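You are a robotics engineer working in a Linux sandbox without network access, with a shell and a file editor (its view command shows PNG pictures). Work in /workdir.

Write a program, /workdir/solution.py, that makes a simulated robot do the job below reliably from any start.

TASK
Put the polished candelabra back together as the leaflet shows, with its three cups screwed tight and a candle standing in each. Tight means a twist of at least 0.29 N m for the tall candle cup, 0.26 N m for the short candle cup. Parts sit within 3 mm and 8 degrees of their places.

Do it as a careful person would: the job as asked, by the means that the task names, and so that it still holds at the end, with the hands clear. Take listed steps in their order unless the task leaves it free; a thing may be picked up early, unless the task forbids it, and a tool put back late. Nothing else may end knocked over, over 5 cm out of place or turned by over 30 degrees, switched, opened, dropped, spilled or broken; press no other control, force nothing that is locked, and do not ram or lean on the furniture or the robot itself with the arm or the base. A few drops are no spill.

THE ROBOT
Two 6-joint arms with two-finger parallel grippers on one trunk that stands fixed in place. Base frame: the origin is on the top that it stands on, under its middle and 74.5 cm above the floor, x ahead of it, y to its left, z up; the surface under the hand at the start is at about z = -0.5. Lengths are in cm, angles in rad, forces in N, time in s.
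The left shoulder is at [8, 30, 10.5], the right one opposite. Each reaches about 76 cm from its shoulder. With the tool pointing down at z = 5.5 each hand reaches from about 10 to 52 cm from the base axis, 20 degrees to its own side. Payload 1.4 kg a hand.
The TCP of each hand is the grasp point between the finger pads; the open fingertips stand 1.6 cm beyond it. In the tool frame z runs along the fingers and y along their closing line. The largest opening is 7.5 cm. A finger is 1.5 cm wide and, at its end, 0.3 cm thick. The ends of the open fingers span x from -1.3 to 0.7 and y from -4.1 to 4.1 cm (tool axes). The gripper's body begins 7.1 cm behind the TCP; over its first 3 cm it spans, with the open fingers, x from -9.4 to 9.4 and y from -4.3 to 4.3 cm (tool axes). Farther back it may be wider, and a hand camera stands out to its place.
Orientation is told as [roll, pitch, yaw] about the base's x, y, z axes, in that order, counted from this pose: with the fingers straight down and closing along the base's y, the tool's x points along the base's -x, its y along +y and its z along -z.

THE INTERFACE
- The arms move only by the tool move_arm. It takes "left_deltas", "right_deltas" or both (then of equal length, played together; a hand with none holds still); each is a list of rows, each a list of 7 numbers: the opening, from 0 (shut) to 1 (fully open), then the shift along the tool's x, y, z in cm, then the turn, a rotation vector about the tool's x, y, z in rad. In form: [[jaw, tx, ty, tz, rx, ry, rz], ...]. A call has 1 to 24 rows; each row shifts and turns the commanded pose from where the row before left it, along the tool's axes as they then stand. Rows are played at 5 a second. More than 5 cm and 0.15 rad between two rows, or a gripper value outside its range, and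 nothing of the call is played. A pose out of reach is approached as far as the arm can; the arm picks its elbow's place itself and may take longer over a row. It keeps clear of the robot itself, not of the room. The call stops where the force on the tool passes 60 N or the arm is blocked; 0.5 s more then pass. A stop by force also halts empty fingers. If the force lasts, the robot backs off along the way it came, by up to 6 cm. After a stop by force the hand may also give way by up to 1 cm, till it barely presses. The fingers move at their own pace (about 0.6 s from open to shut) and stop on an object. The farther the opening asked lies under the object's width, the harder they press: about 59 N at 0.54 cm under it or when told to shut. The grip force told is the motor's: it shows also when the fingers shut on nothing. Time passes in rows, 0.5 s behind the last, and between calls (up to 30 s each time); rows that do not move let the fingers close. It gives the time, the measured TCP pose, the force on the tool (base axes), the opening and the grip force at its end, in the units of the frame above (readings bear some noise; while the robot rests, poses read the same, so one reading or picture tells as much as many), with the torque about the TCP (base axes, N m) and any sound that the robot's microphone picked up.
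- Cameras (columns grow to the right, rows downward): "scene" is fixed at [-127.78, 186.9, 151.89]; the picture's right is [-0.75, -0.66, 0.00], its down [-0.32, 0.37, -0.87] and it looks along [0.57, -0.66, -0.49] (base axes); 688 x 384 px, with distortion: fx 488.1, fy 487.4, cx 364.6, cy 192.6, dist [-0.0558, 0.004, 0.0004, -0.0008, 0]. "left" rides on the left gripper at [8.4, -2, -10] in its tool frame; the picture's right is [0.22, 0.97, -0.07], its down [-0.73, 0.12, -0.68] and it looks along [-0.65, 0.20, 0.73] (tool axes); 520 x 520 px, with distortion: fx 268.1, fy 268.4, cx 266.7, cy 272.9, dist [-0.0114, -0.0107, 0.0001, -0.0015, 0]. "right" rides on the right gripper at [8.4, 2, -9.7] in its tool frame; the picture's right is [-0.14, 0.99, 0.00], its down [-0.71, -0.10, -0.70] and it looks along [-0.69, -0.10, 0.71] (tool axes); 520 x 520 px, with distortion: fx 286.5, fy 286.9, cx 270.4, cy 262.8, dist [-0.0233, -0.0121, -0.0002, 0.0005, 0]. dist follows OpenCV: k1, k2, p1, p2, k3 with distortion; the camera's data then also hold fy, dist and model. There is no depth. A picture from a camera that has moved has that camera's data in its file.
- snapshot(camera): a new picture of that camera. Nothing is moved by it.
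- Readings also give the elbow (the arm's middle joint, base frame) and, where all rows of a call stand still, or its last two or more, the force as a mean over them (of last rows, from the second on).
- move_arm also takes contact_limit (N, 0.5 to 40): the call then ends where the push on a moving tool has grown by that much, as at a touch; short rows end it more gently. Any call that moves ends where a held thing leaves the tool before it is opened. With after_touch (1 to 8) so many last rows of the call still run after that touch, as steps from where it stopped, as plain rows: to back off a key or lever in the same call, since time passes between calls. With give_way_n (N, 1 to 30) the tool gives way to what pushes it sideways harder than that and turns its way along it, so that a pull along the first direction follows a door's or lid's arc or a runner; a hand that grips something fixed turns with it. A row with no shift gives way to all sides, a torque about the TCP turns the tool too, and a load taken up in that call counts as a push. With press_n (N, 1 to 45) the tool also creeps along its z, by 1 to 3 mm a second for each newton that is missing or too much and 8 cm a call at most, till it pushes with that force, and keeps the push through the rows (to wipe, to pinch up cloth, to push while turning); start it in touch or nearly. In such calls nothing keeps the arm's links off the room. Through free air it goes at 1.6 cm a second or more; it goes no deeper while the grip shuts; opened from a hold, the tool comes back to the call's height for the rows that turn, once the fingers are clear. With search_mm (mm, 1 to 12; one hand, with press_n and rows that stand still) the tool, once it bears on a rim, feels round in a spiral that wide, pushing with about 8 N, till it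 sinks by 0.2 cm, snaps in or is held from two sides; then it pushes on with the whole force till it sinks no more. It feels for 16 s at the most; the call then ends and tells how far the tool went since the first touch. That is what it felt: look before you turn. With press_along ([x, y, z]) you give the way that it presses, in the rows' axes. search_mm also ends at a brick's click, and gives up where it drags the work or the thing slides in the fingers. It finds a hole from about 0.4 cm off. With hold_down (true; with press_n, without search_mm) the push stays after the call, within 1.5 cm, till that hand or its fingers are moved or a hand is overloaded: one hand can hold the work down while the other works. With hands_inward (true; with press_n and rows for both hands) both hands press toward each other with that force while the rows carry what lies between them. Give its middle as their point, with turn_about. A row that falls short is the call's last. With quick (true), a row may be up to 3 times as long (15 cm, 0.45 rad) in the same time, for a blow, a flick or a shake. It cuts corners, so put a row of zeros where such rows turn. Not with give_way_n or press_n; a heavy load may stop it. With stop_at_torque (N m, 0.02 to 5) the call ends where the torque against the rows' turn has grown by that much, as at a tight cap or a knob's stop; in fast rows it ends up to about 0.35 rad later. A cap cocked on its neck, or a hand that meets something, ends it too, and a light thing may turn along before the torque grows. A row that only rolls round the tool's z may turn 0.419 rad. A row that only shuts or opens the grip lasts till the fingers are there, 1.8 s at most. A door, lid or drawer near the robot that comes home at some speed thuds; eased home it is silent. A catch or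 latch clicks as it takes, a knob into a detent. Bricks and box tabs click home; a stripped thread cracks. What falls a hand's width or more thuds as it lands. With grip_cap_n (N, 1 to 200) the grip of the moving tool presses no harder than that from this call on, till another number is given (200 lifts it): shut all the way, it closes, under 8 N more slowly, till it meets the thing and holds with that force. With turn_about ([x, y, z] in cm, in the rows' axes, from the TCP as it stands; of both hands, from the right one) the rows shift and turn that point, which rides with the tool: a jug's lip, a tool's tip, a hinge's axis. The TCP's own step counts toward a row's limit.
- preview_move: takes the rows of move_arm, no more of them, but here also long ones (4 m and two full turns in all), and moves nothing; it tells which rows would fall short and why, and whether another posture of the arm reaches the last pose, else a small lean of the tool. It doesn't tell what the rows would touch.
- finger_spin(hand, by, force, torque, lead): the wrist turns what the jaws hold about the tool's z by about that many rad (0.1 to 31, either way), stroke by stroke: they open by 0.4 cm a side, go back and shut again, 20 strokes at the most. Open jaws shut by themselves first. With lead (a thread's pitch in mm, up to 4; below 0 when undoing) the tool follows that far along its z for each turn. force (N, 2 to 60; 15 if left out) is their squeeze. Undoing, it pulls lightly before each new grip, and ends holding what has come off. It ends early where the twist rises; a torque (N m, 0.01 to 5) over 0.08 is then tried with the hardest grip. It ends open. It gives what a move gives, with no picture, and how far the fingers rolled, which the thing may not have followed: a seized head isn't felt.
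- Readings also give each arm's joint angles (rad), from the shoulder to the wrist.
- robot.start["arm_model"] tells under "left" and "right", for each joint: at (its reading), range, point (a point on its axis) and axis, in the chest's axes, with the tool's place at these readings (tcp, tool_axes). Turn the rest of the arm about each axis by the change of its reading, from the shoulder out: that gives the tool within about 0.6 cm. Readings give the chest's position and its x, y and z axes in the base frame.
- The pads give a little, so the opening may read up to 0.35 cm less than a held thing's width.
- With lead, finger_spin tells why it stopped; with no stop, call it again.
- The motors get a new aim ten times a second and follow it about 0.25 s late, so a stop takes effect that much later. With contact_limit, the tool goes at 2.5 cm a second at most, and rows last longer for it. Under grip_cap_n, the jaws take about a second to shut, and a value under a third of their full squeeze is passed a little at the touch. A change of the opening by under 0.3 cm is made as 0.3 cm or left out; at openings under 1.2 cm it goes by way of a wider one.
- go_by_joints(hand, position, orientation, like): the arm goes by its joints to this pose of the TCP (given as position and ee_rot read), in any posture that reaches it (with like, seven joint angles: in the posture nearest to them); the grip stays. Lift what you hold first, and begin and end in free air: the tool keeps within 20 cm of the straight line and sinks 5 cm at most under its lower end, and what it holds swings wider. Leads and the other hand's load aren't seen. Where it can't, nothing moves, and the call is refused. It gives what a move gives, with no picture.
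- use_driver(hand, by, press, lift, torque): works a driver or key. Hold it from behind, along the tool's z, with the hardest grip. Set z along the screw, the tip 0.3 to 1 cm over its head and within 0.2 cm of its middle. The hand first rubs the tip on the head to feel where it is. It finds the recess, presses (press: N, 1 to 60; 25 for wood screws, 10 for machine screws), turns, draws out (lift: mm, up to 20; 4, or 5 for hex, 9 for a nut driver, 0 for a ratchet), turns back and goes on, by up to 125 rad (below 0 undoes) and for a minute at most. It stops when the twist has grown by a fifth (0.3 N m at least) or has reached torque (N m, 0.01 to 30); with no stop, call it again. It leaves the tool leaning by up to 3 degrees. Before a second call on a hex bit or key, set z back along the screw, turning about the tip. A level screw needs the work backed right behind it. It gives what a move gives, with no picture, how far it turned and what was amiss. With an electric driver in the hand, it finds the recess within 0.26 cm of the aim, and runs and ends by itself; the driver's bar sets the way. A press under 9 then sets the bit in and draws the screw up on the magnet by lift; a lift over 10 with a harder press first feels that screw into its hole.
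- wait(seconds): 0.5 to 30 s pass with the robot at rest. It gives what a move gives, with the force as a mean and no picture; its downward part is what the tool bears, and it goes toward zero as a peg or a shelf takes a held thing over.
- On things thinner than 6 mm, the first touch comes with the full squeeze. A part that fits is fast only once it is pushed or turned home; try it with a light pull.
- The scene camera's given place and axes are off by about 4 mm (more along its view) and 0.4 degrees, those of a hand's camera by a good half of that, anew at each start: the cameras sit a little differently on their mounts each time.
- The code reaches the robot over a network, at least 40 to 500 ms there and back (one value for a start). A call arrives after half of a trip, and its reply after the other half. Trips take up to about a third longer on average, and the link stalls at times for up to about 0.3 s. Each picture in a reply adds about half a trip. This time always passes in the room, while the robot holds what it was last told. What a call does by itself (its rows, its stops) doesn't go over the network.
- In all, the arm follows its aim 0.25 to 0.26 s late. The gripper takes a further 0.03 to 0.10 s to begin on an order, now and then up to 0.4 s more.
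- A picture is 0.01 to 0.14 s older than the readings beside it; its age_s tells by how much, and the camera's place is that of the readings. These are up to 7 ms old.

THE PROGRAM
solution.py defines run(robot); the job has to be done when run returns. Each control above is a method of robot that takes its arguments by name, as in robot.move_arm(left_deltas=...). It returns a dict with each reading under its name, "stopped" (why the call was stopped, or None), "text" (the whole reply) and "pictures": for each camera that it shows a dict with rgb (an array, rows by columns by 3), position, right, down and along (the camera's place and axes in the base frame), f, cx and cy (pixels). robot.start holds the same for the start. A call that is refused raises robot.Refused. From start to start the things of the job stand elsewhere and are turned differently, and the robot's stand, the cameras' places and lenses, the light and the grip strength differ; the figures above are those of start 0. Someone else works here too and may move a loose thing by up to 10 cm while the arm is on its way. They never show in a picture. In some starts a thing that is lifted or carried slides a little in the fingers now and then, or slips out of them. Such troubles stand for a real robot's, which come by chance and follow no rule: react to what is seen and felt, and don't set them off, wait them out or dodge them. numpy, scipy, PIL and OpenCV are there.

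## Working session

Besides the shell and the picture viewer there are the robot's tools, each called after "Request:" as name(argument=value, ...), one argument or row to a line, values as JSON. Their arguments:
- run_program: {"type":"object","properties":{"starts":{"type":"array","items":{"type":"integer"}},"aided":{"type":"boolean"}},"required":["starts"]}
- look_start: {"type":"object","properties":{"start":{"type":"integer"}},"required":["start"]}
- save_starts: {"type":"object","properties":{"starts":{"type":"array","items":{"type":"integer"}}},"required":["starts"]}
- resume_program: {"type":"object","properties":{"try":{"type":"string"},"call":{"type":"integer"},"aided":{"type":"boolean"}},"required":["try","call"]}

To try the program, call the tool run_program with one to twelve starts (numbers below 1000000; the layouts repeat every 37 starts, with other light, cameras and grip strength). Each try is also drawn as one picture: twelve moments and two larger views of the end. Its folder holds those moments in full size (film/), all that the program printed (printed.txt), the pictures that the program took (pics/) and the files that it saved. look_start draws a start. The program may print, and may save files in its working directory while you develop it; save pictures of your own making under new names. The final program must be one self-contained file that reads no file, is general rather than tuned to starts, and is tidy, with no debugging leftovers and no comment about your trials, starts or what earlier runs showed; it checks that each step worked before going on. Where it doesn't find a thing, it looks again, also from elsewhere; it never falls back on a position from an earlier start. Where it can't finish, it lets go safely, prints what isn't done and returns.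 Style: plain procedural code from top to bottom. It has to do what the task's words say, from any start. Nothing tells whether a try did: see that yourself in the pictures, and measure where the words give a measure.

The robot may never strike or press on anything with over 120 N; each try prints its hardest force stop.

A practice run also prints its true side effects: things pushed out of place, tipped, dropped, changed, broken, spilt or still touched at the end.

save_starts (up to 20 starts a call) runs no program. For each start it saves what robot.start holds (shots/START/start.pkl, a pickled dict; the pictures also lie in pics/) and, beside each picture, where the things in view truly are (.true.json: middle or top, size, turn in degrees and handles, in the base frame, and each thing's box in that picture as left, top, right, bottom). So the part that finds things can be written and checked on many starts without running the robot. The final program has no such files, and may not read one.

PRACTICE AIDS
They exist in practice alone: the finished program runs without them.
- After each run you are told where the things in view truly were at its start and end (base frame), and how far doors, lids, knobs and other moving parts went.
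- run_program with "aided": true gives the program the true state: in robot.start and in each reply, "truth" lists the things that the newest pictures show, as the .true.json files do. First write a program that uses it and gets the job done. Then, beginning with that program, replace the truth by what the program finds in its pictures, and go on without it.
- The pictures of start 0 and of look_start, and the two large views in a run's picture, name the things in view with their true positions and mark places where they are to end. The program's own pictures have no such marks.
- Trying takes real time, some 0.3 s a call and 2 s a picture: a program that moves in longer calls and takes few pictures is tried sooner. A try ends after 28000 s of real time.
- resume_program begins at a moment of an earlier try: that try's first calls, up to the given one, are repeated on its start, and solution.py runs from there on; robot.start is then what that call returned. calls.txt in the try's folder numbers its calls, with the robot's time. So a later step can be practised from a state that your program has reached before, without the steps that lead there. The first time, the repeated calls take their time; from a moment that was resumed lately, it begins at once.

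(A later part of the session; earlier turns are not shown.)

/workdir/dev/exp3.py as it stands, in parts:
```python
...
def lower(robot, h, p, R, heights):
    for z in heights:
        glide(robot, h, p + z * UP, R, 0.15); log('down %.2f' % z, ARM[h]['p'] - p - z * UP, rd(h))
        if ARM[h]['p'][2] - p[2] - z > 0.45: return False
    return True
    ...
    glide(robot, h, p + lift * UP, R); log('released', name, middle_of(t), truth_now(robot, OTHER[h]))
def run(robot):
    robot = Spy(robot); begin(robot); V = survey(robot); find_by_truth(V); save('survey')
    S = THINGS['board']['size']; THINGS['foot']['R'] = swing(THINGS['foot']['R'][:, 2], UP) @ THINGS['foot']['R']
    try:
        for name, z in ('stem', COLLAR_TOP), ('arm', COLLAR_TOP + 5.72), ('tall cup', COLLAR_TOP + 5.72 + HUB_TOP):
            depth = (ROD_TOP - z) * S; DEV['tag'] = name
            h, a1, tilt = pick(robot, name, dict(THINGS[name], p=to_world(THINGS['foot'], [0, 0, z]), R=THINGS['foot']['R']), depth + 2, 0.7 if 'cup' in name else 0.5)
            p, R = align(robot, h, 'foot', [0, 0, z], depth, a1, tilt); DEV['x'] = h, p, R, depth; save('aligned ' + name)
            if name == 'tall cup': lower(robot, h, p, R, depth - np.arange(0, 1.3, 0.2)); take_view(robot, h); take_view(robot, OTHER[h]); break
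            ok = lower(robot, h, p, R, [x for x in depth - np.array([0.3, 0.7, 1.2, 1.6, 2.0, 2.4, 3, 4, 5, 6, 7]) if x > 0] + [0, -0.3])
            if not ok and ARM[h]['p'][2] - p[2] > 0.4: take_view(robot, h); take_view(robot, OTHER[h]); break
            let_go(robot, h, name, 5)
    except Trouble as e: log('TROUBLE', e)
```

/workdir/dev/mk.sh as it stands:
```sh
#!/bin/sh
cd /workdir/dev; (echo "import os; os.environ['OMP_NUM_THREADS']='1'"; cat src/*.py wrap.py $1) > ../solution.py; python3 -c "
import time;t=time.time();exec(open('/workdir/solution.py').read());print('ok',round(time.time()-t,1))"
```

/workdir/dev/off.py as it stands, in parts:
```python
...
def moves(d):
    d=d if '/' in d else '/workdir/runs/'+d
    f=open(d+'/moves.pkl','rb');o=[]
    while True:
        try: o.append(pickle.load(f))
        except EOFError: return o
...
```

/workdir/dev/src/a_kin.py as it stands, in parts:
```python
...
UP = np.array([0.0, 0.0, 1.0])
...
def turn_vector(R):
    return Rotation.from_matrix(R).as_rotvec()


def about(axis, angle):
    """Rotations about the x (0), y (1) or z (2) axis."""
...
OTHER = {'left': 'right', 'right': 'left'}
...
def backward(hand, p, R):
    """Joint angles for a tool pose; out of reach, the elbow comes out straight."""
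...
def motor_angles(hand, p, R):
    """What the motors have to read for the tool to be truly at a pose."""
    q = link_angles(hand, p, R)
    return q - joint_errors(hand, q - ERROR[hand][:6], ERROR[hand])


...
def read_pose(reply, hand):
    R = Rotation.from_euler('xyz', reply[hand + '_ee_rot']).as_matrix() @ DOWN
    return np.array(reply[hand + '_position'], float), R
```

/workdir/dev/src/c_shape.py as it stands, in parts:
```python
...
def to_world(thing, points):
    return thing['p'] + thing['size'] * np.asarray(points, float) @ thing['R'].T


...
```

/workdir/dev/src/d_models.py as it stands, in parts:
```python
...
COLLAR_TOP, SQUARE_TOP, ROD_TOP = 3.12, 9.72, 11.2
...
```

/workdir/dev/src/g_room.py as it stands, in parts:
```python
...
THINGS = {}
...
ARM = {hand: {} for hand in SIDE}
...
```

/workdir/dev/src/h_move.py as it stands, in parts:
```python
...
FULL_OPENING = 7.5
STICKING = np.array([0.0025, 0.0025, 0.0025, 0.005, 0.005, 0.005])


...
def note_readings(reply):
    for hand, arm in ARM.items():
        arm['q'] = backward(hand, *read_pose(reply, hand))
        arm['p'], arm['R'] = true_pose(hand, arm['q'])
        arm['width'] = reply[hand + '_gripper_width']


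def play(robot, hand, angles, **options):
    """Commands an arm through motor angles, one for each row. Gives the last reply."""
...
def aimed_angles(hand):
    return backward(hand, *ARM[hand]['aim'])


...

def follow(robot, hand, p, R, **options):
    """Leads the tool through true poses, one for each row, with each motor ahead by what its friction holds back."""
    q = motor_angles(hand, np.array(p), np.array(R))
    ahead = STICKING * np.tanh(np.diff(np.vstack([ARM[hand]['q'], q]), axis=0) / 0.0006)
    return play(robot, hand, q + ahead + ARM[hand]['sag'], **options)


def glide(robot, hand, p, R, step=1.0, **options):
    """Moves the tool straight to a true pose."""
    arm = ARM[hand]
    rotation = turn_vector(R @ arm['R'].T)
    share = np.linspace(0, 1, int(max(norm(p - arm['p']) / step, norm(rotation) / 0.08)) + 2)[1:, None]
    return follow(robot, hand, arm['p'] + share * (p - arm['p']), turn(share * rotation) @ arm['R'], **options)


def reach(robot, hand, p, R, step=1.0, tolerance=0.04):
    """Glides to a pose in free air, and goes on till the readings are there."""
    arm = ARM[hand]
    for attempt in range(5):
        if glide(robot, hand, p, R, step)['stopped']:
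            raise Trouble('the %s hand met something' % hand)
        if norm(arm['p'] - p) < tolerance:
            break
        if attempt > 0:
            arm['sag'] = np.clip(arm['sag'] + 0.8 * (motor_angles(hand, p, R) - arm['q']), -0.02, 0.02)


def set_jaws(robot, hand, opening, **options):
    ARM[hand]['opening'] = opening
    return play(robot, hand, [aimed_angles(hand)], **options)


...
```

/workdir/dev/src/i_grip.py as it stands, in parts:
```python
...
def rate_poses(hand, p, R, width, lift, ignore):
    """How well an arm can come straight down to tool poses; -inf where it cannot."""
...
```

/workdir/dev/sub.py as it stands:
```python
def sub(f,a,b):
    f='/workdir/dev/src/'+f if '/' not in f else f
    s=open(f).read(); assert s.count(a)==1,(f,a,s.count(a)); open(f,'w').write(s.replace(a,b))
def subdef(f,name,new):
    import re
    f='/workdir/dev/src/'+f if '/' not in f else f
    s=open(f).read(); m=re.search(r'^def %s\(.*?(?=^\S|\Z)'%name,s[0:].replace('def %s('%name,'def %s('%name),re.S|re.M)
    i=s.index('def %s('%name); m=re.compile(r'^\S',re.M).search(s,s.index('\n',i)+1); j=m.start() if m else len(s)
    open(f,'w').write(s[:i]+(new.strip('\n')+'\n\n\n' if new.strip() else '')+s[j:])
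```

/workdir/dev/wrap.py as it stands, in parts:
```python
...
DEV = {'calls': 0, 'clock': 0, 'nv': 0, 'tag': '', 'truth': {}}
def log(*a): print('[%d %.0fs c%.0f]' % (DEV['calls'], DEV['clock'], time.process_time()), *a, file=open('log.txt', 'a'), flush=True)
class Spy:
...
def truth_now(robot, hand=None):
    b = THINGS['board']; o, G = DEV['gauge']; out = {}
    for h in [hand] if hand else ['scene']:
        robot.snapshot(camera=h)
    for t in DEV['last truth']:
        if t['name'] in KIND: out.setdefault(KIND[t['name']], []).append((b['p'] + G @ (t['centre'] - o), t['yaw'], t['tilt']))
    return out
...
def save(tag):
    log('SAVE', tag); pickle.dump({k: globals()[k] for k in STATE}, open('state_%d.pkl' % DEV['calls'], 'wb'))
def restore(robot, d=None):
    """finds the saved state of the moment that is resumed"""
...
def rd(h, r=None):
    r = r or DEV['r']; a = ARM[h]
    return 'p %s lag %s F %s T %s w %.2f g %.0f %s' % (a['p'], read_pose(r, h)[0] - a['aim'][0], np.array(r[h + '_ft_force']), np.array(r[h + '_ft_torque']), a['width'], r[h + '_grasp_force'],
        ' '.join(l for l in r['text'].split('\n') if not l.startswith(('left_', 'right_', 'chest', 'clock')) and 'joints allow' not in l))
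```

Request:
run_program(
  starts=[1,2,8],
  aided=true,
)

```text
start 1: the program ran to its end; ended at 298 s after 199 calls; force stops 0; side effects: cand cup0 is still touched; picture: runs/009_start1/film.png
truly, at the start (base frame, cm): turned stem middle [13.3, 3.0, 2.4], turned -30.0 degrees; scrolled arm middle [42.1, 18.7, 1.5], turned 91.0 degrees; short striped candle middle [45.4, -19.0, 6.2], turned 138.0 degrees; drip pan middle [33.7, 14.6, 0.9], turned -55.0 degrees; short striped candle middle [45.8, -24.4, 6.2], turned 138.0 degrees; drip pan middle [42.5, -10.3, 0.9], turned 161.0 degrees; short striped candle middle [46.3, -29.7, 6.2], turned -164.0 degrees; tall candle cup middle [29.3, -33.1, 3.0], turned -105.0 degrees; short candle cup middle [17.3, 23.4, 1.7], turned -10.0 degrees; short candle cup middle [13.2, -21.6, 0.9], turned 37.0 degrees; green project board middle [33.9, -0.5, 1.1], turned -85.0 degrees; candelabra foot middle [33.9, -0.5, 6.0], turned -85.0 degrees; yellow t-shirt middle [29.3, -59.2, 1.7], its own corners (two of the hem, then the upper outer ends) [[24.5, -62.0, -0.2], [29.7, -58.6, -0.4], [33.2, -65.1, -0.4], [23.9, -48.2, -0.4]], the middle of its top edge [33.6, -55.3, -0.3], 22% lying open; candelabra leaflet middle [62.2, 2.5, 12.7], turned -85.0 degrees
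truly, at the end (base frame, cm): turned stem middle [33.9, -0.5, 6.4], turned -174.0 degrees; scrolled arm middle [33.9, -0.6, 10.5], turned 95.0 degrees; short striped candle middle [45.4, -19.0, 6.2], turned 138.0 degrees; drip pan middle [33.7, 14.6, 0.9], turned -55.0 degrees; short striped candle middle [45.8, -24.4, 6.2], turned 138.0 degrees; drip pan middle [42.5, -10.3, 0.9], turned 161.0 degrees; short striped candle middle [46.3, -29.7, 6.2], turned -164.0 degrees; tall candle cup middle [33.9, -0.5, 13.4], turned -54.0 degrees; short candle cup middle [17.3, 23.4, 1.7], turned -10.0 degrees; short candle cup middle [13.2, -21.6, 0.9], turned 37.0 degrees; candelabra foot middle [33.9, -0.5, 6.0], turned -85.0 degrees; green project board middle [33.9, -0.5, 1.1], turned -85.0 degrees; candelabra leaflet middle [62.2, 2.5, 12.7], turned -85.0 degrees

start 2: the program ran to its end; ended at 273 s after 195 calls; force stops 0; side effects: cand cup0 is still touched; picture: runs/009_start2/film.png
truly, at the start (base frame, cm): turned stem middle [10.2, 7.8, 2.5], turned -57.0 degrees; scrolled arm middle [42.3, 31.9, 1.6], turned 106.0 degrees; short striped candle middle [45.1, -6.9, 6.3], turned -5.0 degrees; drip pan middle [31.2, 32.1, 1.0], turned 2.0 degrees; short striped candle middle [45.8, -12.3, 6.3], turned -87.0 degrees; drip pan middle [36.7, -1.0, 1.0], turned 167.0 degrees; short striped candle middle [46.6, -17.6, 6.3], turned -101.0 degrees; tall candle cup middle [14.4, -4.7, 2.2], turned -77.0 degrees; short candle cup middle [32.0, -22.2, 1.8], turned 153.0 degrees; candelabra foot middle [32.5, 11.2, 6.2], turned -82.0 degrees; yellow t-shirt middle [31.0, -47.6, 1.7], its own corners (two of the hem, then the upper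 outer ends) [[26.3, -50.6, -0.2], [31.3, -47.0, -0.3], [35.1, -53.3, -0.4], [25.0, -36.8, -0.3]], the middle of its top edge [35.0, -43.5, -0.3], 22% lying open; green project board middle [32.5, 11.2, 1.1], turned -82.0 degrees; candelabra leaflet middle [61.3, 14.9, 12.8], turned -81.0 degrees
truly, at the end (base frame, cm): turned stem middle [32.5, 11.3, 6.5], turned 10.0 degrees; scrolled arm middle [32.5, 11.2, 10.6], turned 99.0 degrees; short striped candle middle [45.1, -6.9, 6.3], turned -5.0 degrees; drip pan middle [31.2, 32.1, 1.0], turned 2.0 degrees; short striped candle middle [45.8, -12.3, 6.3], turned -87.0 degrees; drip pan middle [36.7, -1.0, 1.0], turned 167.0 degrees; short striped candle middle [46.6, -17.6, 6.3], turned -101.0 degrees; tall candle cup middle [32.5, 11.2, 13.6], turned -161.0 degrees; short candle cup middle [26.0, 23.3, 1.8], turned 155.0 degrees; short candle cup middle [32.0, -22.2, 1.8], turned 153.0 degrees; candelabra foot middle [32.5, 11.2, 6.2], turned -82.0 degrees; green project board middle [32.5, 11.2, 1.1], turned -82.0 degrees; candelabra leaflet middle [61.3, 14.9, 12.8], turned -81.0 degrees

start 8: the program ran to its end; ended at 257 s after 194 calls; force stops 0; side effects: cand cup0 is still touched; picture: runs/009_start8/film.png
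truly, at the start (base frame, cm): turned stem middle [20.9, 4.7, 3.1], turned 75.0 degrees; scrolled arm middle [42.3, 19.6, 1.4], turned 90.0 degrees; short striped candle middle [47.5, -22.3, 6.0], turned 15.0 degrees; drip pan middle [35.4, 18.1, 0.8], turned -153.0 degrees; short striped candle middle [48.0, -27.6, 6.0], turned -59.0 degrees; drip pan middle [47.7, 1.0, 0.8], turned 72.0 degrees; short striped candle middle [48.4, -32.9, 6.0], turned -39.0 degrees; tall candle cup middle [12.3, -1.4, 2.0], turned 31.0 degrees; short candle cup middle [16.3, 19.7, 1.0], turned 139.0 degrees; short candle cup middle [28.0, -10.6, 1.6], turned -57.0 degrees; green project board middle [36.3, -3.9, 1.0], turned -85.0 degrees; candelabra foot middle [36.3, -3.9, 5.9], turned -85.0 degrees; tumbler middle [25.5, 60.6, 21.4], turned 167.0 degrees; yellow t-shirt middle [31.4, -62.6, 1.6], its own corners (two of the hem, then the upper outer ends) [[26.6, -65.3, -0.3], [31.7, -62.0, -0.5], [35.2, -68.5, -0.5], [26.1, -51.5, -0.5]], the middle of its top edge [35.6, -58.7, -0.4], 22% lying open; candelabra leaflet middle [64.7, -0.8, 12.6], turned -83.0 degrees; citrus press middle [42.4, 73.2, 30.4], turned -136.0 degrees
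truly, at the end (base frame, cm): turned stem middle [36.5, -3.9, 6.2], turned 5.0 degrees; scrolled arm middle [36.4, -3.9, 10.2], turned 96.0 degrees; short striped candle middle [47.5, -22.3, 6.0], turned 15.0 degrees; drip pan middle [35.4, 18.1, 0.8], turned -153.0 degrees; short striped candle middle [48.0, -27.6, 6.0], turned -59.0 degrees; drip pan middle [47.7, 1.0, 0.8], turned 72.0 degrees; short striped candle middle [48.4, -32.9, 6.0], turned -39.0 degrees; tall candle cup middle [36.4, -4.0, 13.2], turned 95.0 degrees; short candle cup middle [28.0, -10.6, 1.6], turned -57.0 degrees; candelabra foot middle [36.4, -4.0, 5.9], turned -85.0 degrees; green project board middle [36.4, -4.0, 1.0], turned -85.0 degrees; candelabra leaflet middle [64.7, -0.8, 12.6], turned -83.0 degrees
```

```bash
cd /workdir; sed 's/np.float64//g' runs/009_start8/log.txt | tail -n +13 | cut -c1-210; grep -A12 "aligned tall" runs/009_start1/log.txt | cut -c1-200
```

```text
[38 71s c12] SAVE survey
[38 71s c12] stem [((-0.34838236165099074), 'left', (3.141592653589793), (0.0), (0.5999999999999998)), ((-0.34838236165099074), 'right', (0.0), (1.5707963267948966), (0.5999999999999998))]
[41 88s c13] relook [ 0.03 -0.05 -0.02]
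[42 90s c13] at grip [-0.04 -0.05  0.04] p [20.36  4.39  2.82] lag [-0.05 -0.05  0.16] F [-0.4 -0.8  0.8] T [0.02 0.   0.02] w 5.49 g 0 
[43 91s c13] shut [-0.06 -0.12 -0.07] p [20.34  4.31  2.71] lag [-0.07 -0.12  0.05] F [0.3 0.  1.5] T [-0.1   0.03 -0.02] w 3.44 g 54 
[44 93s c13] lifted p [20.36  4.19  6.56] lag [-0.05 -0.2  -0.37] F [ 0.2  0.3 -1.6] T [ 0.   -0.01 -0.01] w 3.44 g 54 
[48 103s c13] helper True
[55 107s c13] view 17 reach err [-0.07  0.07  0.01] held moved [0.12 0.   0.02] [-0.42 -0.33  6.49] carrier moved [-0.06 -0.03 -0.05]
[59 109s c13] view 19 reach err [-0.03  0.    0.02] held moved [-0.03 -0.02  0.01] [-0.12  0.21 -1.96] carrier moved [ 0.01 -0.05 -0.13]
[66 113s c13] view 21 reach err [0.2  0.07 0.14] held moved [-0.12  0.04 -0.02] [ 0.07 -0.01  8.26] carrier moved [-0.   -0.11 -0.09]
[71 118s c13] SAVE aligned stem
[72 119s c13] down 7.85 [-0.13  0.11  0.01] p [35.47 -4.16 13.53] lag [-0.23 -0.14 -0.02] F [ 0.5 -0.4 -1. ] T [-0.01  0.03 -0.02] w 3.44 g 55 
[73 120s c13] down 7.45 [-0.02 -0.03  0.01] p [35.58 -4.31 13.12] lag [-0.19 -0.17 -0.09] F [-0.7 -0.4 -2.2] T [ 0.01  0.05 -0.03] w 3.44 g 54 
[74 122s c13] down 6.95 [-0.15  0.04 -0.02] p [35.45 -4.24 12.59] lag [-0.25 -0.21 -0.13] F [1.1 0.6 0. ] T [0.   0.01 0.02] w 3.44 g 54 
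[75 123s c13] down 6.55 [-0.05  0.06  0.01] p [35.55 -4.22 12.22] lag [-0.24 -0.07 -0.06] F [-0.1  0.7 -0.5] T [-0.02  0.02 -0.05] w 3.44 g 54 
[76 124s c13] down 6.15 [-0.07  0.04 -0.08] p [35.52 -4.23 11.73] lag [-0.24 -0.1  -0.29] F [ 1.2  1.4 -0.2] T [-0.02  0.03 -0.02] w 3.44 g 54 
[77 126s c13] down 5.75 [-0.02 -0.   -0.03] p [35.57 -4.28 11.38] lag [-0.2  -0.14 -0.08] F [ 0.2 -0.2 -2.1] T [0.02 0.02 0.01] w 3.44 g 54 
[78 127s c13] down 5.15 [-0.1   0.09  0.01] p [35.5  -4.19 10.83] lag [-0.21 -0.14 -0.03] F [ 0.5 -0.1 -0.4] T [-0.02  0.02  0.02] w 3.44 g 54 
[79 129s c13] down 4.15 [-0.05  0.04  0.05] p [35.54 -4.24  9.86] lag [-0.19 -0.15  0.03] F [-0.7 -0.3 -0.7] T [-0.01  0.03 -0.01] w 3.44 g 54 
[80 131s c13] down 3.15 [-0.09  0.08 -0.01] p [35.5  -4.2   8.81] lag [-0.21 -0.13 -0.03] F [ 0.1  0.7 -0.7] T [0.01 0.03 0.01] w 3.44 g 54 
[81 133s c13] down 2.15 [-0.04  0.04 -0.  ] p [35.56 -4.24  7.81] lag [-0.18 -0.15 -0.02] F [-0.8  0.6 -0.9] T [0.01 0.05 0.01] w 3.44 g 54 
[82 135s c13] down 1.15 [-0.05  0.06 -0.01] p [35.55 -4.22  6.81] lag [-0.16 -0.15 -0.03] F [-0.5  1.2 -1.5] T [0.02 0.04 0.02] w 3.44 g 54 
[83 138s c13] down 0.00 [0.01 0.14 0.13] p [35.61 -4.14  5.79] lag [-0.11 -0.06  0.11] F [-0.8  0.   6.2] T [-0.05  0.2   0.01] w 3.44 g 54 
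[84 139s c13] down -0.30 [0.08 0.06 0.37] p [35.68 -4.22  5.73] lag [-0.06 -0.13  0.35] F [-4.  -1.3  9.9] T [ 0.02  0.11 -0.01] w 3.44 g 54 
[90 143s c13] released stem [35.95 -4.14  6.14] {'stem': [(array([36.09, -4.03,  6.3 ]), 5.0, 0)], 'arm': [(array([42.15, 19.41,  1.5 ]), 90.0, 0)], 'candle': [(array([ 46.88, -22.55,   6.1 ]), 15.0, 0), (array
[94 153s c14] arm [((-1.3109993602301584), 'left', (3.141592653589793), (0.0), (0.49999999999999967)), ((-inf), 'right', (0.0), (0.0), (-0.6))]
[96 157s c14] relook [ 0.01 -0.12  0.03]
[101 162s c14] at grip [-0.01 -0.14  0.07] p [42.06 19.53  2.48] lag [ 0.03  0.04 -0.  ] F [-0.2 -0.1  0.1] T [ 0.   -0.02  0.01] w 4.71 g 0 
[102 163s c14] shut [-0.   -0.11  0.05] p [42.07 19.56  2.46] lag [ 0.04  0.07 -0.02] F [ 0.9 -1.2  2.2] T [ 0.08  0.06 -0.04] w 2.64 g 54 
[103 165s c14] lifted p [41.99 19.83  6.27] lag [-0.12  0.14 -0.34] F [-0.4 -0.4 -2.5] T [-0.04 -0.01  0.  ] w 2.64 g 54 
[106 172s c15] helper True
[113 177s c15] view 26 reach err [-0.13 -0.06  0.05] held moved [ 0.12  0.05 -0.26] [-0.64 -4.18 -0.11] carrier moved [-0.09  0.11 -0.03]
[120 181s c15] view 28 reach err [ 0.04  0.03 -0.01] held moved [ 0.02 -0.06 -0.06] [-0.18 -0.2  -0.1 ] carrier moved [ 0.19  0.04 -0.1 ]
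[127 186s c15] view 30 reach err [ 0.11 -0.    0.13] held moved [-0.02  0.03  0.06] [ 0.06 -0.05 -0.07] carrier moved [ 0.05  0.01 -0.01]
[132 190s c15] SAVE aligned arm
[133 192s c15] down 2.08 [0.14 0.   0.21] p [36.18 -3.74 13.28] lag [-0.12  0.26 -0.12] F [ 0.4  0.2 -2.2] T [0.03 0.   0.01] w 2.64 g 53 
[134 193s c15] down 1.68 [ 0.14 -0.05  0.11] p [36.18 -3.79 12.78] lag [-0.02  0.32 -0.34] F [ 1.3 -1.5 -1.2] T [0.01 0.01 0.01] w 2.64 g 54 
[135 195s c15] down 1.18 [ 0.08 -0.07  0.03] p [36.11 -3.81 12.2 ] lag [-0.13  0.27 -0.41] F [ 1.8 -2.  -1.7] T [ 0.07  0.01 -0.04] w 2.64 g 54 
[136 196s c15] down 0.78 [ 0.01 -0.09  0.11] p [36.05 -3.83 11.88] lag [-0.24  0.22 -0.32] F [ 1.1 -0.7 -2.2] T [0.   0.01 0.03] w 2.64 g 55 
[137 197s c15] down 0.38 [ 0.08 -0.    0.07] p [36.12 -3.74 11.44] lag [-0.22  0.27 -0.32] F [ 0.9 -2.4 -2.2] T [0.04 0.03 0.02] w 2.64 g 54 
[138 199s c15] down 0.00 [-0.01 -0.06  0.37] p [36.03 -3.8  11.36] lag [-0.23  0.27 -0.03] F [0.2 0.3 4. ] T [ 0.06 -0.04 -0.01] w 2.64 g 54 
[139 200s c15] down -0.30 [ 0.06 -0.02  0.61] p [36.1  -3.76 11.3 ] lag [-0.21  0.27  0.23] F [ 0.2 -0.3  8.1] T [ 0.1  -0.07 -0.02] w 2.64 g 54 
[145 204s c15] released arm [36.08 -4.07 10.41] {'stem': [(array([36.09, -4.03,  6.3 ]), 5.0, 0)], 'arm': [(array([35.99, -4.03, 10.3 ]), 96.0, 0)], 'candle': [(array([ 46.88, -22.55,   6.1 ]), 15.0, 0), (array
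[147 211s c16] tall cup [((-0.35249137696585364), 'left', (3.141592653589793), (0.0), (0.6999999999999998)), ((-0.35297745269656844), 'right', (2.2689280275926285), (1.2217304763960306), (0.6999999999999998))]
[149 216s c16] relook [-0.14 -0.16  0.03]
[154 222s c16] at grip [-0.13  0.02  0.01] p [11.84 -1.26  4.25] lag [ 0.1   0.03 -0.12] F [ 0.  -0.2 -0.5] T [ 0.   -0.01 -0.02] w 5.05 g 0 
[155 223s c16] shut [-0.11  0.01  0.01] p [11.86 -1.27  4.25] lag [ 0.12  0.02 -0.12] F [-0.3  0.2 -0.3] T [0.   0.05 0.01] w 2.85 g 54 
[156 224s c16] lifted p [12.07 -1.13  8.21] lag [ 0.03  0.11 -0.21] F [-0.2 -0.6 -2.1] T [-0.01 -0.03 -0.01] w 2.85 g 54 
[159 231s c16] helper True
[166 236s c16] view 35 reach err [0.09 0.05 0.09] held moved [ 0.1   0.09 -0.02] [-1.74  0.03  0.16] carrier moved [ 0.01 -0.02  0.23]
[173 240s c16] view 37 reach err [-0.12 -0.1  -0.02] held moved [-0.01  0.12  0.06] [ 0.86 -0.55  4.76] carrier moved [-0.2  -0.03  0.04]
[180 244s c16] view 39 reach err [0.04 0.07 0.03] held moved [ 0.01 -0.07 -0.02] [-0.34  0.03 -2.81] carrier moved [0.05 0.02 0.  ]
[185 249s c16] SAVE aligned tall cup
[186 250s c16] down 1.25 [ 0.12 -0.01  0.02] p [35.9  -3.94 16.38] lag [ 0.07  0.22 -0.25] F [-0.9  0.8 -2.3] T [ 0.    0.   -0.01] w 2.85 g 54 
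[187 251s c16] down 1.05 [-0.   -0.04 -0.33] p [35.77 -3.97 15.82] lag [ 0.12  0.11 -0.26] F [ 1.8 -1.5 -1.1] T [ 0.01 -0.01 -0.06] w 2.85 g 54 
[188 252s c16] down 0.85 [ 0.11  0.04 -0.02] p [35.88 -3.89 15.93] lag [ 0.11  0.2  -0.15] F [-1.4  0.8 -1.9] T [-0.02  0.    0.01] w 2.85 g 54 
[189 253s c16] down 0.65 [ 0.04 -0.05  0.04] p [35.82 -3.98 15.79] lag [ 0.04  0.25 -0.18] F [ 1.4 -0.6  0.6] T [ 0.02 -0.02  0.  ] w 2.85 g 54 
[190 254s c16] down 0.45 [ 0.02 -0.06 -0.  ] p [35.8  -3.98 15.55] lag [-0.05  0.2  -0.25] F [-1.3  0.3 -3.3] T [-0.11 -0.04  0.01] w 2.85 g 54 
[191 255s c16] down 0.25 [ 0.02 -0.06  0.12] p [35.8  -3.98 15.47] lag [-0.03  0.15  0.12] F [-2.4  3.7  1.7] T [-0.13 -0.14 -0.05] w 2.85 g 54 
[192 256s c16] down 0.05 [-0.01 -0.06  0.3 ] p [35.77 -3.99 15.45] lag [-0.09  0.2   0.23] F [0.3 1.5 7.4] T [0.06 0.15 0.03] w 2.85 g 54 
[190 288s c16] SAVE aligned tall cup
[191 289s c16] down 1.26 [ 0.03 -0.03  0.05] p [33.22 -0.87 16.69] lag [-0.15 -0.21 -0.28] F [ 0.1  1.8 -1.1] T [-0.06  0.01 -0.01] w 2.92 g 54 
[192 290s c16] down 1.06 [-0.11  0.1   0.02] p [33.09 -0.74 16.45] lag [-0.21 -0.11 -0.34] F [ 0.3  1.4 -0.7] T [ 0.    0.02 -0.01] w 2.92 g 54 
[193 292s c16] down 0.86 [0.07 0.04 0.01] p [33.27 -0.81 16.24] lag [-0.18 -0.04 -0.34] F [ 0.   0.9 -1.2] T [0.02 0.01 0.  ] w 2.92 g 54 
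[194 293s c16] down 0.66 [-0.1   0.09  0.07] p [33.09 -0.75 16.11] lag [-0.21 -0.12 -0.28] F [ 0.4  0.9 -0.9] T [-0.01  0.03 -0.03] w 2.92 g 54 
[195 294s c16] down 0.46 [ 0.1  -0.01  0.08] p [33.29 -0.86 15.91] lag [-0.16 -0.1  -0.29] F [ 0.5  1.3 -0.5] T [ 0.02  0.02 -0.03] w 2.92 g 55 
[196 295s c16] down 0.26 [-0.05  0.16  0.12] p [33.14 -0.68 15.76] lag [-0.17 -0.1  -0.23] F [ 1.5 -0.2 -1.1] T [-0.03  0.05  0.  ] w 2.92 g 54 
[197 297s c16] down 0.06 [0.03 0.02 0.19] p [33.22 -0.83 15.62] lag [-0.2  -0.09 -0.17] F [-1.6  1.8  2.4] T [-0.22  0.02 -0.07] w 2.92 g 54 
```

```bash
cd /workdir/dev; cat > /tmp/t.py <<'E'
exec(open('/workdir/dev/off.py').read())
M=moves('009_start8'); h='left'
ref=None
for n,name,kw,aim,r in M:
    if 159<n<192 and h+'_deltas' in kw:
        c=backward(h,*aim[h]); q=backward(h,*read_pose(r,h))
        if ref is None: ref=c
        print(n,len(kw[h+'_deltas']),' | '.join('%5.1f %5.1f'%(a,b) for a,b in zip((c-ref)*1e3,(q-ref)*1e3)))
E
python3 /tmp/t.py
```

```text
160 1   0.0   3.7 |   0.0   5.4 |   0.0   1.0 |   0.0  11.9 |   0.0   3.6 |   0.0   4.8
161 1   0.4   1.1 |   0.1   1.3 |  -5.0   2.1 |   0.0  10.7 |  10.0   1.9 |  10.0   9.4
162 1   6.5  10.7 |   7.3   7.2 |  -8.3  -1.9 |  -4.5   2.0 |  14.4  12.1 |   0.7   6.7
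163 1  -4.6  -1.6 |  -0.1   2.7 |  -6.3   1.2 |   7.8   5.5 |   0.7   1.5 |  11.1   7.7
164 1   4.0   5.0 |   6.0   4.1 | -11.0  -5.0 |  -1.2   6.3 |  15.4   6.5 |  11.8   7.7
167 1 -17.8 -12.3 |  29.4  27.9 | -42.5 -38.0 |  36.5  37.4 | -21.2 -13.8 |   5.7   8.9
168 1 -15.0 -11.4 |  25.3  28.3 | -37.5 -36.1 |  26.5  35.9 | -21.2 -16.3 |   1.9   6.0
169 1 -18.1 -15.1 |  23.9  27.8 | -39.6 -38.4 |  26.5  35.7 | -24.2 -23.1 |  13.0   9.8
170 1 -11.1 -10.4 |  24.5  26.6 | -35.5 -34.0 |  26.5  32.4 | -11.6 -20.2 |   1.3   2.3
171 1 -17.5 -15.4 |  28.6  26.5 | -42.0 -33.6 |  37.5  32.7 | -14.6 -19.1 |  15.5   8.2
174 1  -7.2  -4.6 |  16.9  28.1 | -22.5 -35.2 |  14.0  33.8 |   4.1   1.9 |  -2.2   7.4
175 1 -12.2  -9.7 |  16.9  27.6 | -22.5 -34.8 |  14.0  33.0 |  -5.9  -4.1 |  -2.2   5.4
176 1  -8.0  -8.8 |  10.4  13.8 | -10.2  -7.2 |   3.4  15.0 |   2.5  -4.4 |  -6.2   0.4
177 1 -11.7  -9.3 |  20.1  20.3 | -25.1 -22.7 |  17.2  19.6 |   3.9  -1.2 |  -0.8   1.2
178 1  -9.9  -8.3 |  15.0  22.1 | -17.6 -25.6 |  13.5  26.3 |  -7.0  -6.2 |  -5.9  -2.6
181 1 -13.4 -12.6 |  16.0  18.7 | -11.1 -12.4 |   2.7  16.4 |  -9.0 -11.3 |   8.1   1.1
182 1  -8.5  -7.3 |  19.7  20.8 | -16.1 -14.9 |  12.7  19.6 |   0.9  -4.5 |   8.1   4.8
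183 1 -15.2 -11.7 |  20.3  20.2 | -18.6 -14.6 |  12.9  19.7 | -11.8  -8.0 |  -3.4   3.7
184 1  -8.5  -6.2 |  21.7  19.7 | -21.3 -13.8 |  13.2  18.1 |  -5.1  -6.4 |  -3.4   1.1
185 1 -16.2 -12.7 |  23.4  27.2 | -24.6 -30.5 |  15.8  27.0 | -12.6 -13.2 |   7.4   5.4
186 3  -9.0  -6.3 |  12.2  17.0 |   5.1   3.3 | -12.2  -3.0 |   1.6  -2.7 |  -4.2   3.6
187 2 -13.9 -10.8 |  15.8  16.1 |  14.7  23.9 | -11.0 -17.9 |  -8.4  -8.7 |  -2.8   3.0
188 1  -9.1  -7.3 |  14.9  18.6 |  19.2  15.7 | -19.1 -10.7 |   0.9  -6.8 |  -2.1   4.0
189 2 -13.9 -10.1 |   9.1  18.0 |  33.6  22.3 | -37.5 -17.9 |  -7.1  -8.2 |  -4.0   1.3
190 2 -11.1  -9.6 |   8.1  13.4 |  42.8  39.8 | -45.9 -33.8 |  -2.4  -5.2 |   3.9   3.5
191 2 -12.3 -10.3 |  11.7  12.6 |  52.0  44.0 | -51.6 -38.3 |  -8.5  -8.4 |  -3.4  -2.2
```

```bash
cd /workdir/dev; python3 - <<'E'
s=open('exp3.py').read(); s=s[:s.index('def run(')]
open('lib3.py','w').write(s)
E
cat > exp4.py <<'E'
def spun(c, p, R, angles):
    Z = about(2, np.asarray(angles, float)); return c + Z @ (p - c), Z @ R
def tr(robot, h):
    t = truth_now(robot, OTHER[h]); return ' '.join('%s %s %s %s' % (k, *t[k][0]) for k in ('tall cup', 'arm', 'foot') if k in t)
def run(robot):
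    robot = Spy(robot); restore(robot); h, p, R, depth = DEV['x']; STICKING[:] = 0; ARM[h]['sag'] = np.zeros(6)
    top = p + (depth + 1.5) * UP
    glide(robot, h, top, R, 0.3)
    def show(t): log(t, ARM[h]['p'] - top, (ARM[h]['q'] - aimed_angles(h)) * 1e3)
    for k in range(3): note_readings(robot.wait(seconds=1)); show('wait')
    for ax in np.eye(3)[[0, 2]]:
        for d in [1, 2, 3, 4, 3, 2, 1, 0, -1, 0]: follow(robot, h, [top + ax * d * 0.1], [R]); show(d)
        note_readings(robot.wait(seconds=2)); show('wait')
    glide(robot, h, p + (depth + .3) * UP, R, 0.15)
    lower(robot, h, p, R, [0.8, 0.4, 0.1])
    c = to_world(THINGS['foot'], [0, 0, ROD_TOP])
    A = np.arange(-1.5, 1.51, 0.1); ok = np.isfinite(rate_poses(h, *spun(c, p, R, A), 4.2, 0.5, ['tall cup'])); log(A[ok]); lo, hi = A[ok].min(), A[ok].max()
    a = 0; log(tr(robot, h))
    for stroke in range(7):
        while a > lo + 0.01:
            b = max(lo, a - 0.4); r = follow(robot, h, *spun(c, p + 0.1 * UP, R, np.linspace(a, b, 5)[1:])); a = b
            log('turn %.1f' % a, 'z %.2f' % (ARM[h]['p'][2] - p[2]), 'yawlag %.3f' % (turn_vector(ARM[h]['R'] @ R.T)[2] - a), rd(h)[20:])
            if abs(r[h + '_ft_torque'][2]) > 0.6: log(tr(robot, h)); return
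        log(tr(robot, h)); set_jaws(robot, h, 4.2); DEV['y'] = c, a, lo, hi
        follow(robot, h, *spun(c, p + 0.25 * UP, R, np.linspace(a, hi, 25)[1:])); a = hi
        set_jaws(robot, h, 0); save('stroke'); log('shut', rd(h))
E
./mk.sh "lib3.py exp4.py"; sed -n 184,186p ../runs/009_start8/calls.txt
```

```text
ok 0.5
184 248.2 s move_arm
185 249.0 s move_arm
186 250.2 s move_arm
```

Request:
resume_program(
  try="009_start8",
  call=185,
  aided=true,
)

```text
start 8: the program ran to its end; ended at 375 s after 85 calls; force stops 0; side effects: cand cup0 is still touched; picture: runs/010_start8/film.png
truly, at the start (base frame, cm): turned stem middle [20.9, 4.7, 3.1], turned 75.0 degrees; scrolled arm middle [42.3, 19.6, 1.4], turned 90.0 degrees; short striped candle middle [47.5, -22.3, 6.0], turned 15.0 degrees; drip pan middle [35.4, 18.1, 0.8], turned -153.0 degrees; short striped candle middle [48.0, -27.6, 6.0], turned -59.0 degrees; drip pan middle [47.7, 1.0, 0.8], turned 72.0 degrees; short striped candle middle [48.4, -32.9, 6.0], turned -39.0 degrees; tall candle cup middle [12.3, -1.4, 2.0], turned 31.0 degrees; short candle cup middle [16.3, 19.7, 1.0], turned 139.0 degrees; short candle cup middle [28.0, -10.6, 1.6], turned -57.0 degrees; green project board middle [36.3, -3.9, 1.0], turned -85.0 degrees; candelabra foot middle [36.3, -3.9, 5.9], turned -85.0 degrees; tumbler middle [25.5, 60.6, 21.4], turned 167.0 degrees; yellow t-shirt middle [31.4, -62.6, 1.6], its own corners (two of the hem, then the upper outer ends) [[26.6, -65.3, -0.3], [31.7, -62.0, -0.5], [35.2, -68.5, -0.5], [26.1, -51.5, -0.5]], the middle of its top edge [35.6, -58.7, -0.4], 22% lying open; candelabra leaflet middle [64.7, -0.8, 12.6], turned -83.0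 degrees; citrus press middle [42.4, 73.2, 30.4], turned -136.0 degrees
truly, at the end (base frame, cm): turned stem middle [36.5, -4.0, 6.2], turned 5.0 degrees; scrolled arm middle [36.4, -4.0, 10.2], turned 96.0 degrees; short striped candle middle [47.5, -22.3, 6.0], turned 15.0 degrees; drip pan middle [35.4, 18.0, 0.8], turned -153.0 degrees; short striped candle middle [48.0, -27.6, 6.0], turned -59.0 degrees; drip pan middle [47.7, 0.9, 0.8], turned 72.0 degrees; short striped candle middle [48.4, -32.9, 6.0], turned -39.0 degrees; tall candle cup middle [36.3, -4.0, 13.0], turned -119.0 degrees; short candle cup middle [28.0, -10.6, 1.6], turned -57.0 degrees; candelabra foot middle [36.3, -4.0, 5.9], turned -85.0 degrees; green project board middle [36.4, -4.0, 1.0], turned -85.0 degrees; candelabra leaflet middle [64.7, -0.8, 12.6], turned -83.0 degrees
```

```bash
cd /workdir; sed 's/np.float64//g; s/lag \[[^]]*\]//; s/ c[0-9]*\]/]/' runs/010_start8/log.txt | cut -c1-150; head -2 runs/010_start8/calls.txt
```

```text
[185 249s] restored /workdir/runs/009_start8/state_185.pkl 249.0
[187 252s] wait [ 0.07  0.13 -0.21] [ 1.4   3.68  0.07  3.46 -4.51  0.73]
[188 254s] wait [ 0.07  0.13 -0.21] [ 1.4   3.68  0.07  3.46 -4.51  0.73]
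[189 255s] wait [ 0.07  0.13 -0.21] [ 1.4   3.68  0.07  3.46 -4.51  0.73]
[190 256s] 1 [ 0.15  0.18 -0.22] [ 2.64  2.43  1.98  4.19 -2.81  1.49]
[191 257s] 2 [ 0.28  0.17 -0.24] [ 2.17  4.56 -0.92  5.68 -5.25 -0.14]
[192 258s] 3 [ 0.43  0.17 -0.23] [ 3.29  4.13  0.11  2.95 -4.48 -1.75]
[193 258s] 4 [ 0.43  0.17 -0.23] [ 1.66  0.57  5.23  0.7  -5.3  -3.33]
[194 259s] 3 [ 0.43  0.17 -0.23] [ 3.29  4.13  0.11  2.95 -4.48 -1.75]
[195 260s] 2 [ 0.32  0.12 -0.24] [ 2.51  8.93 -7.34  9.21 -3.49  0.74]
[196 261s] 1 [ 0.24  0.09 -0.27] [ 2.29 10.16 -7.81  8.39 -3.58  0.54]
[197 262s] 0 [ 0.13  0.09 -0.38] [ 2.04 13.19 -9.08 11.19 -3.11  2.26]
[198 263s] -1 [-0.06  0.16 -0.35] [ 2.59 10.17 -6.19 12.89 -1.22  3.35]
[199 263s] 0 [ 0.06  0.21 -0.35] [ 3.    7.3  -1.91  9.48 -3.62  1.26]
[200 266s] wait [ 0.08  0.21 -0.35] [ 3.17  7.66 -2.42  9.7  -3.54  1.42]
[201 267s] 1 [ 0.08  0.21 -0.35] [ 3.14  6.73  2.94  5.26 -3.55  1.4 ]
[202 268s] 2 [ 0.09  0.18 -0.1 ] [ 3.05  5.5  -0.01  5.58 -3.19  1.29]
[203 268s] 3 [0.12 0.17 0.05] [ 3.53  4.78 -0.16  4.35 -2.36  2.35]
[204 269s] 4 [0.09 0.19 0.17] [ 3.37  3.31  1.11  4.48 -2.44  2.2 ]
[205 270s] 3 [0.04 0.14 0.15] [ 1.78  4.08 -3.18  7.77 -2.73  1.64]
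[206 271s] 2 [0.02 0.19 0.04] [ 2.07  7.18 -9.02 15.73 -3.11  3.29]
[207 272s] 1 [-0.02  0.24 -0.03] [ 2.44  6.33 -9.52 18.63 -2.92  2.64]
[208 272s] 0 [-0.02  0.25 -0.12] [  3.     6.98 -10.95  20.17  -2.02   1.82]
[209 273s] -1 [-0.02  0.24 -0.32] [  2.85   9.52 -11.52  21.62  -1.22   3.93]
[210 274s] 0 [-0.02  0.24 -0.32] [ 2.83  8.61 -6.2  17.2  -1.24  3.9 ]
[211 277s] wait [-0.02  0.24 -0.32] [ 2.83  8.61 -6.2  17.2  -1.24  3.9 ]
[213 280s] down 0.80 [ 0.09  0.01 -0.04] p [35.87 -3.92 15.86]  F [ 0.5 -1.1 -0.7] T [-0.03 -0.02 -0.01] w 2.85 g 54 
[214 281s] down 0.40 [0.09 0.08 0.04] p [35.87 -3.85 15.54]  F [-0.9 -0.7  2.3] T [ 0.09 -0.08  0.02] w 2.85 g 54 
[215 283s] down 0.10 [-0.01 -0.02  0.23] p [35.77 -3.95 15.43]  F [-0.4  2.   7.6] T [0.07 0.13 0.  ] w 2.85 g 53 
[215 283s] [-0.5 -0.4 -0.3 -0.2 -0.1  0.   0.1  0.2  0.3  0.4  0.5  0.6  0.7  0.8  0.9  1.   1.1]
[216 283s] tall cup [35.89 -4.03 13.3 ] 95.0 0 arm [35.99 -4.03 10.3 ] 96.0 0 foot [35.89 -4.03  6.  ] -85.0 0
[217 284s] turn -0.4 z 0.36 yawlag 0.005 ]  F [0.7 0.7 5.7] T [ 0.08 -0.07  0.04] w 2.85 g 54 
[218 286s] turn -0.5 z 0.34 yawlag 0.009 ]  F [-1.5  2.5  2.2] T [-0.1   0.05  0.01] w 2.85 g 54 
[219 286s] tall cup [35.89 -4.03 13.3 ] 67.0 0 arm [35.99 -4.03 10.3 ] 96.0 0 foot [35.89 -4.03  6.  ] -85.0 0
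[222 293s] SAVE stroke
[222 293s] shut p [35.88 -3.97 15.35]  F [ 0.3 -0.2  2.7] T [0.19 0.   0.  ] w 2.91 g 54 
[223 295s] turn 0.7 z 0.21 yawlag 0.010 ]  F [0.2 0.1 5.1] T [0.07 0.08 0.04] w 2.91 g 54 
[224 296s] turn 0.3 z 0.20 yawlag 0.014 ]  F [0.3 0.6 4.5] T [0.11 0.17 0.06] w 2.91 g 54 
[225 298s] turn -0.1 z 0.19 yawlag 0.008 ]  F [-2.2  2.3  0.9] T [-0.04 -0.06  0.02] w 2.91 g 54 
[226 299s] turn -0.5 z 0.16 yawlag -0.000 ]  F [-4.1  2.4  0.2] T [-0.31 -0.34  0.01] w 2.91 g 54 
[227 299s] tall cup [35.89 -4.03 13.3 ] -25.0 0 arm [35.99 -4.03 10.3 ] 96.0 0 foot [35.89 -4.03  6.  ] -85.0 0
[230 307s] SAVE stroke
[230 307s] shut p [35.85 -3.96 15.31]  F [ 0.  -0.2  2.5] T [-0.07  0.01 -0.01] w 2.82 g 54 
[231 309s] turn 0.7 z 0.18 yawlag 0.011 ]  F [ 0.5 -0.6  5.8] T [0.13 0.12 0.08] w 2.82 g 54 
[232 310s] turn 0.3 z 0.14 yawlag 0.007 ]  F [-2.4  2.3  0.7] T [-0.04 -0.25 -0.04] w 2.82 g 54 
[233 312s] turn -0.1 z 0.16 yawlag 0.006 ]  F [-2.3  2.7  0.3] T [-0.1  -0.07  0.03] w 2.82 g 54 
[234 313s] turn -0.5 z 0.16 yawlag 0.007 ]  F [-1.3  1.1  2.5] T [ 0.09 -0.01  0.03] w 2.82 g 54 
[235 313s] tall cup [35.89 -4.03 13.3 ] -116.0 0 arm [35.99 -4.03 10.3 ] 96.0 0 foot [35.89 -4.03  6.  ] -85.0 0
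[238 321s] SAVE stroke
[238 321s] shut p [35.79 -3.97 15.3 ]  F [0.7 1.6 2.4] T [-0.15  0.16 -0.01] w 2.91 g 54 
[239 322s] turn 0.7 z 0.18 yawlag 0.014 ]  F [ 0.3 -0.4  5.7] T [ 0.04  0.04 -0.01] w 2.91 g 54 
[240 324s] turn 0.3 z 0.16 yawlag 0.013 ]  F [ 1.1 -0.2  1.5] T [0.08 0.17 0.03] w 2.91 g 54 
[241 325s] turn -0.1 z 0.14 yawlag 0.014 ]  F [-1.1  1.2  3.3] T [ 0.1  -0.03  0.02] w 2.91 g 54 
[242 327s] turn -0.5 z 0.14 yawlag 0.000 ]  F [-2.4  2.7  0.3] T [-0.28 -0.19 -0.01] w 2.91 g 55 
[243 327s] tall cup [35.89 -4.03 13.2 ] 152.0 0 arm [35.99 -4.03 10.3 ] 96.0 0 foot [35.89 -4.03  6.  ] -85.0 0
[246 334s] SAVE stroke
[246 334s] shut p [35.81 -4.02 15.16]  F [-1.3  2.1 -0.5] T [ 0.01 -0.03 -0.01] w 2.82 g 54 
[247 336s] turn 0.7 z 0.03 yawlag 0.014 ]  F [-1.9  2.2 -1.1] T [-0.07 -0.01  0.  ] w 2.82 g 54 
[248 337s] turn 0.3 z -0.01 yawlag 0.009 ]  F [-2.1  1.9  0.3] T [-0.06 -0.16  0.05] w 2.82 g 54 
[249 338s] turn -0.1 z 0.01 yawlag 0.009 ]  F [-2.3  1.4 -1.1] T [ 0.08 -0.08  0.04] w 2.82 g 54 
[250 340s] turn -0.5 z 0.01 yawlag 0.001 ]  F [-1.9  1.9  0.5] T [-0.1  -0.24  0.03] w 2.82 g 54 
[251 340s] tall cup [35.89 -4.03 13.2 ] 63.0 0 arm [35.99 -4.13 10.3 ] 96.0 0 foot [35.89 -4.03  6.  ] -85.0 0
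[254 347s] SAVE stroke
[254 347s] shut p [35.88 -4.   15.25]  F [-0.9  1.7  1. ] T [0.   0.   0.08] w 2.91 g 54 
[255 349s] turn 0.7 z 0.11 yawlag 0.018 ]  F [0.2 0.4 4.7] T [0.07 0.16 0.04] w 2.91 g 54 
[256 350s] turn 0.3 z 0.08 yawlag 0.012 ]  F [-2.4  2.7  1.4] T [-0.07 -0.1   0.03] w 2.91 g 54 
[257 352s] turn -0.1 z 0.09 yawlag 0.006 ]  F [-2.4  2.7  0.6] T [-0.12 -0.2   0.01] w 2.91 g 55 
[258 354s] turn -0.5 z 0.10 yawlag 0.002 ]  F [-2.5  0.9  0.8] T [-0.17 -0.14  0.06] w 2.91 g 54 
[259 354s] tall cup [35.89 -4.13 13.2 ] -29.0 0 arm [35.99 -4.13 10.3 ] 96.0 0 foot [35.89 -4.13  6.  ] -85.0 0
[262 361s] SAVE stroke
[262 361s] shut p [35.83 -4.03 15.14]  F [1.  0.5 1.6] T [-0.06  0.01 -0.04] w 2.85 g 54 
[263 363s] turn 0.7 z 0.01 yawlag 0.017 ]  F [-0.5  0.1  3.3] T [0.03 0.09 0.04] w 2.85 g 54 
[264 364s] turn 0.3 z -0.04 yawlag 0.011 ]  F [-2.4  2.9  2.3] T [-0.05 -0.14  0.05] w 2.85 g 54 
[265 365s] turn -0.1 z -0.02 yawlag 0.010 ]  F [-2.3  3.1  0.4] T [-0.08 -0.09  0.04] w 2.85 g 54 
[266 367s] turn -0.5 z -0.01 yawlag 0.006 ]  F [-2.5  2.7 -0.1] T [-0.06 -0.21  0.01] w 2.85 g 54 
[267 367s] tall cup [35.89 -4.13 13.1 ] -119.0 0 arm [35.99 -4.13 10.3 ] 96.0 0 foot [35.89 -4.13  6.  ] -85.0 0
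[270 375s] SAVE stroke
[270 375s] shut p [35.82 -4.03 15.14]  F [-0.2  0.2  3.3] T [0.01 0.03 0.  ] w 2.91 g 54 
1 1.8 s move_arm
2 3.8 s move_arm
```

```bash
cd /workdir/dev; python3 - <<'E'
exec(open('/workdir/dev/sub.py').read())
subdef('h_move.py','follow','''
def follow(robot, hand, p, R, **options):
    """Leads the tool through true poses, one for each row."""
    return play(robot, hand, motor_angles(hand, np.array(p), np.array(R)) + ARM[hand]['sag'], **options)
''')
sub('h_move.py',"STICKING = np.array([0.0025, 0.0025, 0.0025, 0.005, 0.005, 0.005])\n","")
sub('h_move.py',"        if attempt > 0:\n            arm['sag']","        arm['sag']")
sub('h_move.py',"for attempt in range(5)","for _ in range(5)")
s=open('exp4.py').read(); open('lib3.py','a').write(s[:s.index('def run(')])
E
cat > exp4.py <<'E'
def run(robot):
    robot = Spy(robot); restore(robot); h, p, R, depth = DEV['x']; c, a, lo, hi = DEV['y']
    for stroke in range(20):
        z = ARM[h]['p'][2] - p[2]
        r = follow(robot, h, *spun(c, p + (z - 0.1) * UP, R, np.linspace(hi, lo, 13)[1:]), stop_at_torque=0.2)
        a = turn_vector(ARM[h]['R'] @ R.T)[2]
        log('a %.2f z %.2f' % (a, ARM[h]['p'][2] - p[2]), rd(h)[20:], tr(robot, h))
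        if r['stopped']: break
        set_jaws(robot, h, 4.0)
        follow(robot, h, *spun(c, p + 0.1 * UP, R, np.linspace(a, hi, 13)[1:]))
        set_jaws(robot, h, 0)
    save('seated'); log(r['text'])
    r = robot.move_arm(**{h + '_deltas': [[0] * 7] * 3}); note_readings(r); log('still', rd(h), r[h + '_mean force'])
    log(robot.preview_move(**{h + '_deltas': [[0] * 7]})['text'])
    a0 = a
    for k in range(1, 14):
        a = a0 - 0.03 * k
        r = follow(robot, h, *spun(c, p + (z - 0.1) * UP, R, [a]))
        log('cmd %.2f a %.3f' % (a, turn_vector(ARM[h]['R'] @ R.T)[2]), rd(h)[20:], tr(robot, h))
        if abs(r[h + '_ft_torque'][2]) > 1.2: break
E
./mk.sh "lib3.py exp4.py"
```

```text
ok 0.6
```

Request:
resume_program(
  try="010_start8",
  call=85,
  aided=true,
)

```text
start 8: the program crashed; ended at 139 s after 0 calls; force stops 0; side effects: cand stem is still touched; picture: runs/011_start8/film.png
truly, at the start (base frame, cm): turned stem middle [20.9, 4.7, 3.1], turned 75.0 degrees; scrolled arm middle [42.3, 19.6, 1.4], turned 90.0 degrees; short striped candle middle [47.5, -22.3, 6.0], turned 15.0 degrees; drip pan middle [35.4, 18.1, 0.8], turned -153.0 degrees; short striped candle middle [48.0, -27.6, 6.0], turned -59.0 degrees; drip pan middle [47.7, 1.0, 0.8], turned 72.0 degrees; short striped candle middle [48.4, -32.9, 6.0], turned -39.0 degrees; tall candle cup middle [12.3, -1.4, 2.0], turned 31.0 degrees; short candle cup middle [16.3, 19.7, 1.0], turned 139.0 degrees; short candle cup middle [28.0, -10.6, 1.6], turned -57.0 degrees; green project board middle [36.3, -3.9, 1.0], turned -85.0 degrees; candelabra foot middle [36.3, -3.9, 5.9], turned -85.0 degrees; tumbler middle [25.5, 60.6, 21.4], turned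 167.0 degrees; yellow t-shirt middle [31.4, -62.6, 1.6], its own corners (two of the hem, then the upper outer ends) [[26.6, -65.3, -0.3], [31.7, -62.0, -0.5], [35.2, -68.5, -0.5], [26.1, -51.5, -0.5]], the middle of its top edge [35.6, -58.7, -0.4], 22% lying open; candelabra leaflet middle [64.7, -0.8, 12.6], turned -83.0 degrees; citrus press middle [42.4, 73.2, 30.4], turned -136.0 degrees
truly, at the end (base frame, cm): turned stem middle [36.5, -3.9, 6.2], turned 5.0 degrees; scrolled arm middle [42.3, 19.6, 1.4], turned 90.0 degrees; short striped candle middle [47.5, -22.3, 6.0], turned 15.0 degrees; drip pan middle [35.4, 18.1, 0.8], turned -153.0 degrees; short striped candle middle [48.0, -27.6, 6.0], turned -59.0 degrees; drip pan middle [47.7, 1.0, 0.8], turned 72.0 degrees; short striped candle middle [48.4, -32.9, 6.0], turned -39.0 degrees; tall candle cup middle [12.3, -1.4, 2.0], turned 31.0 degrees; short candle cup middle [28.0, -10.6, 1.6], turned -57.0 degrees; candelabra foot middle [36.4, -3.9, 5.9], turned -85.0 degrees; green project board middle [36.4, -3.9, 1.0], turned -85.0 degrees; candelabra leaflet middle [64.7, -0.8, 12.6], turned -83.0 degrees
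Traceback (most recent call last):
  File "solution.py", line 1086, in run
    robot = Spy(robot); restore(robot); h, p, R, depth = DEV['x']; c, a, lo, hi = DEV['y']
                        ~~~~~~~^^^^^^^
  File "solution.py", line 1025, in restore
    raise RuntimeError('no state for %s' % robot.start['text'])
RuntimeError: no state for taken
```

```bash
cd /workdir; sed 's/np.float64//g; s/ c[0-9]*\]/]/' runs/011_start8/log.txt | grep -v "^left_\|^right_\|^chest" | cut -c1-330
```

```text
sed: can't read runs/011_start8/log.txt: No such file or directory
```

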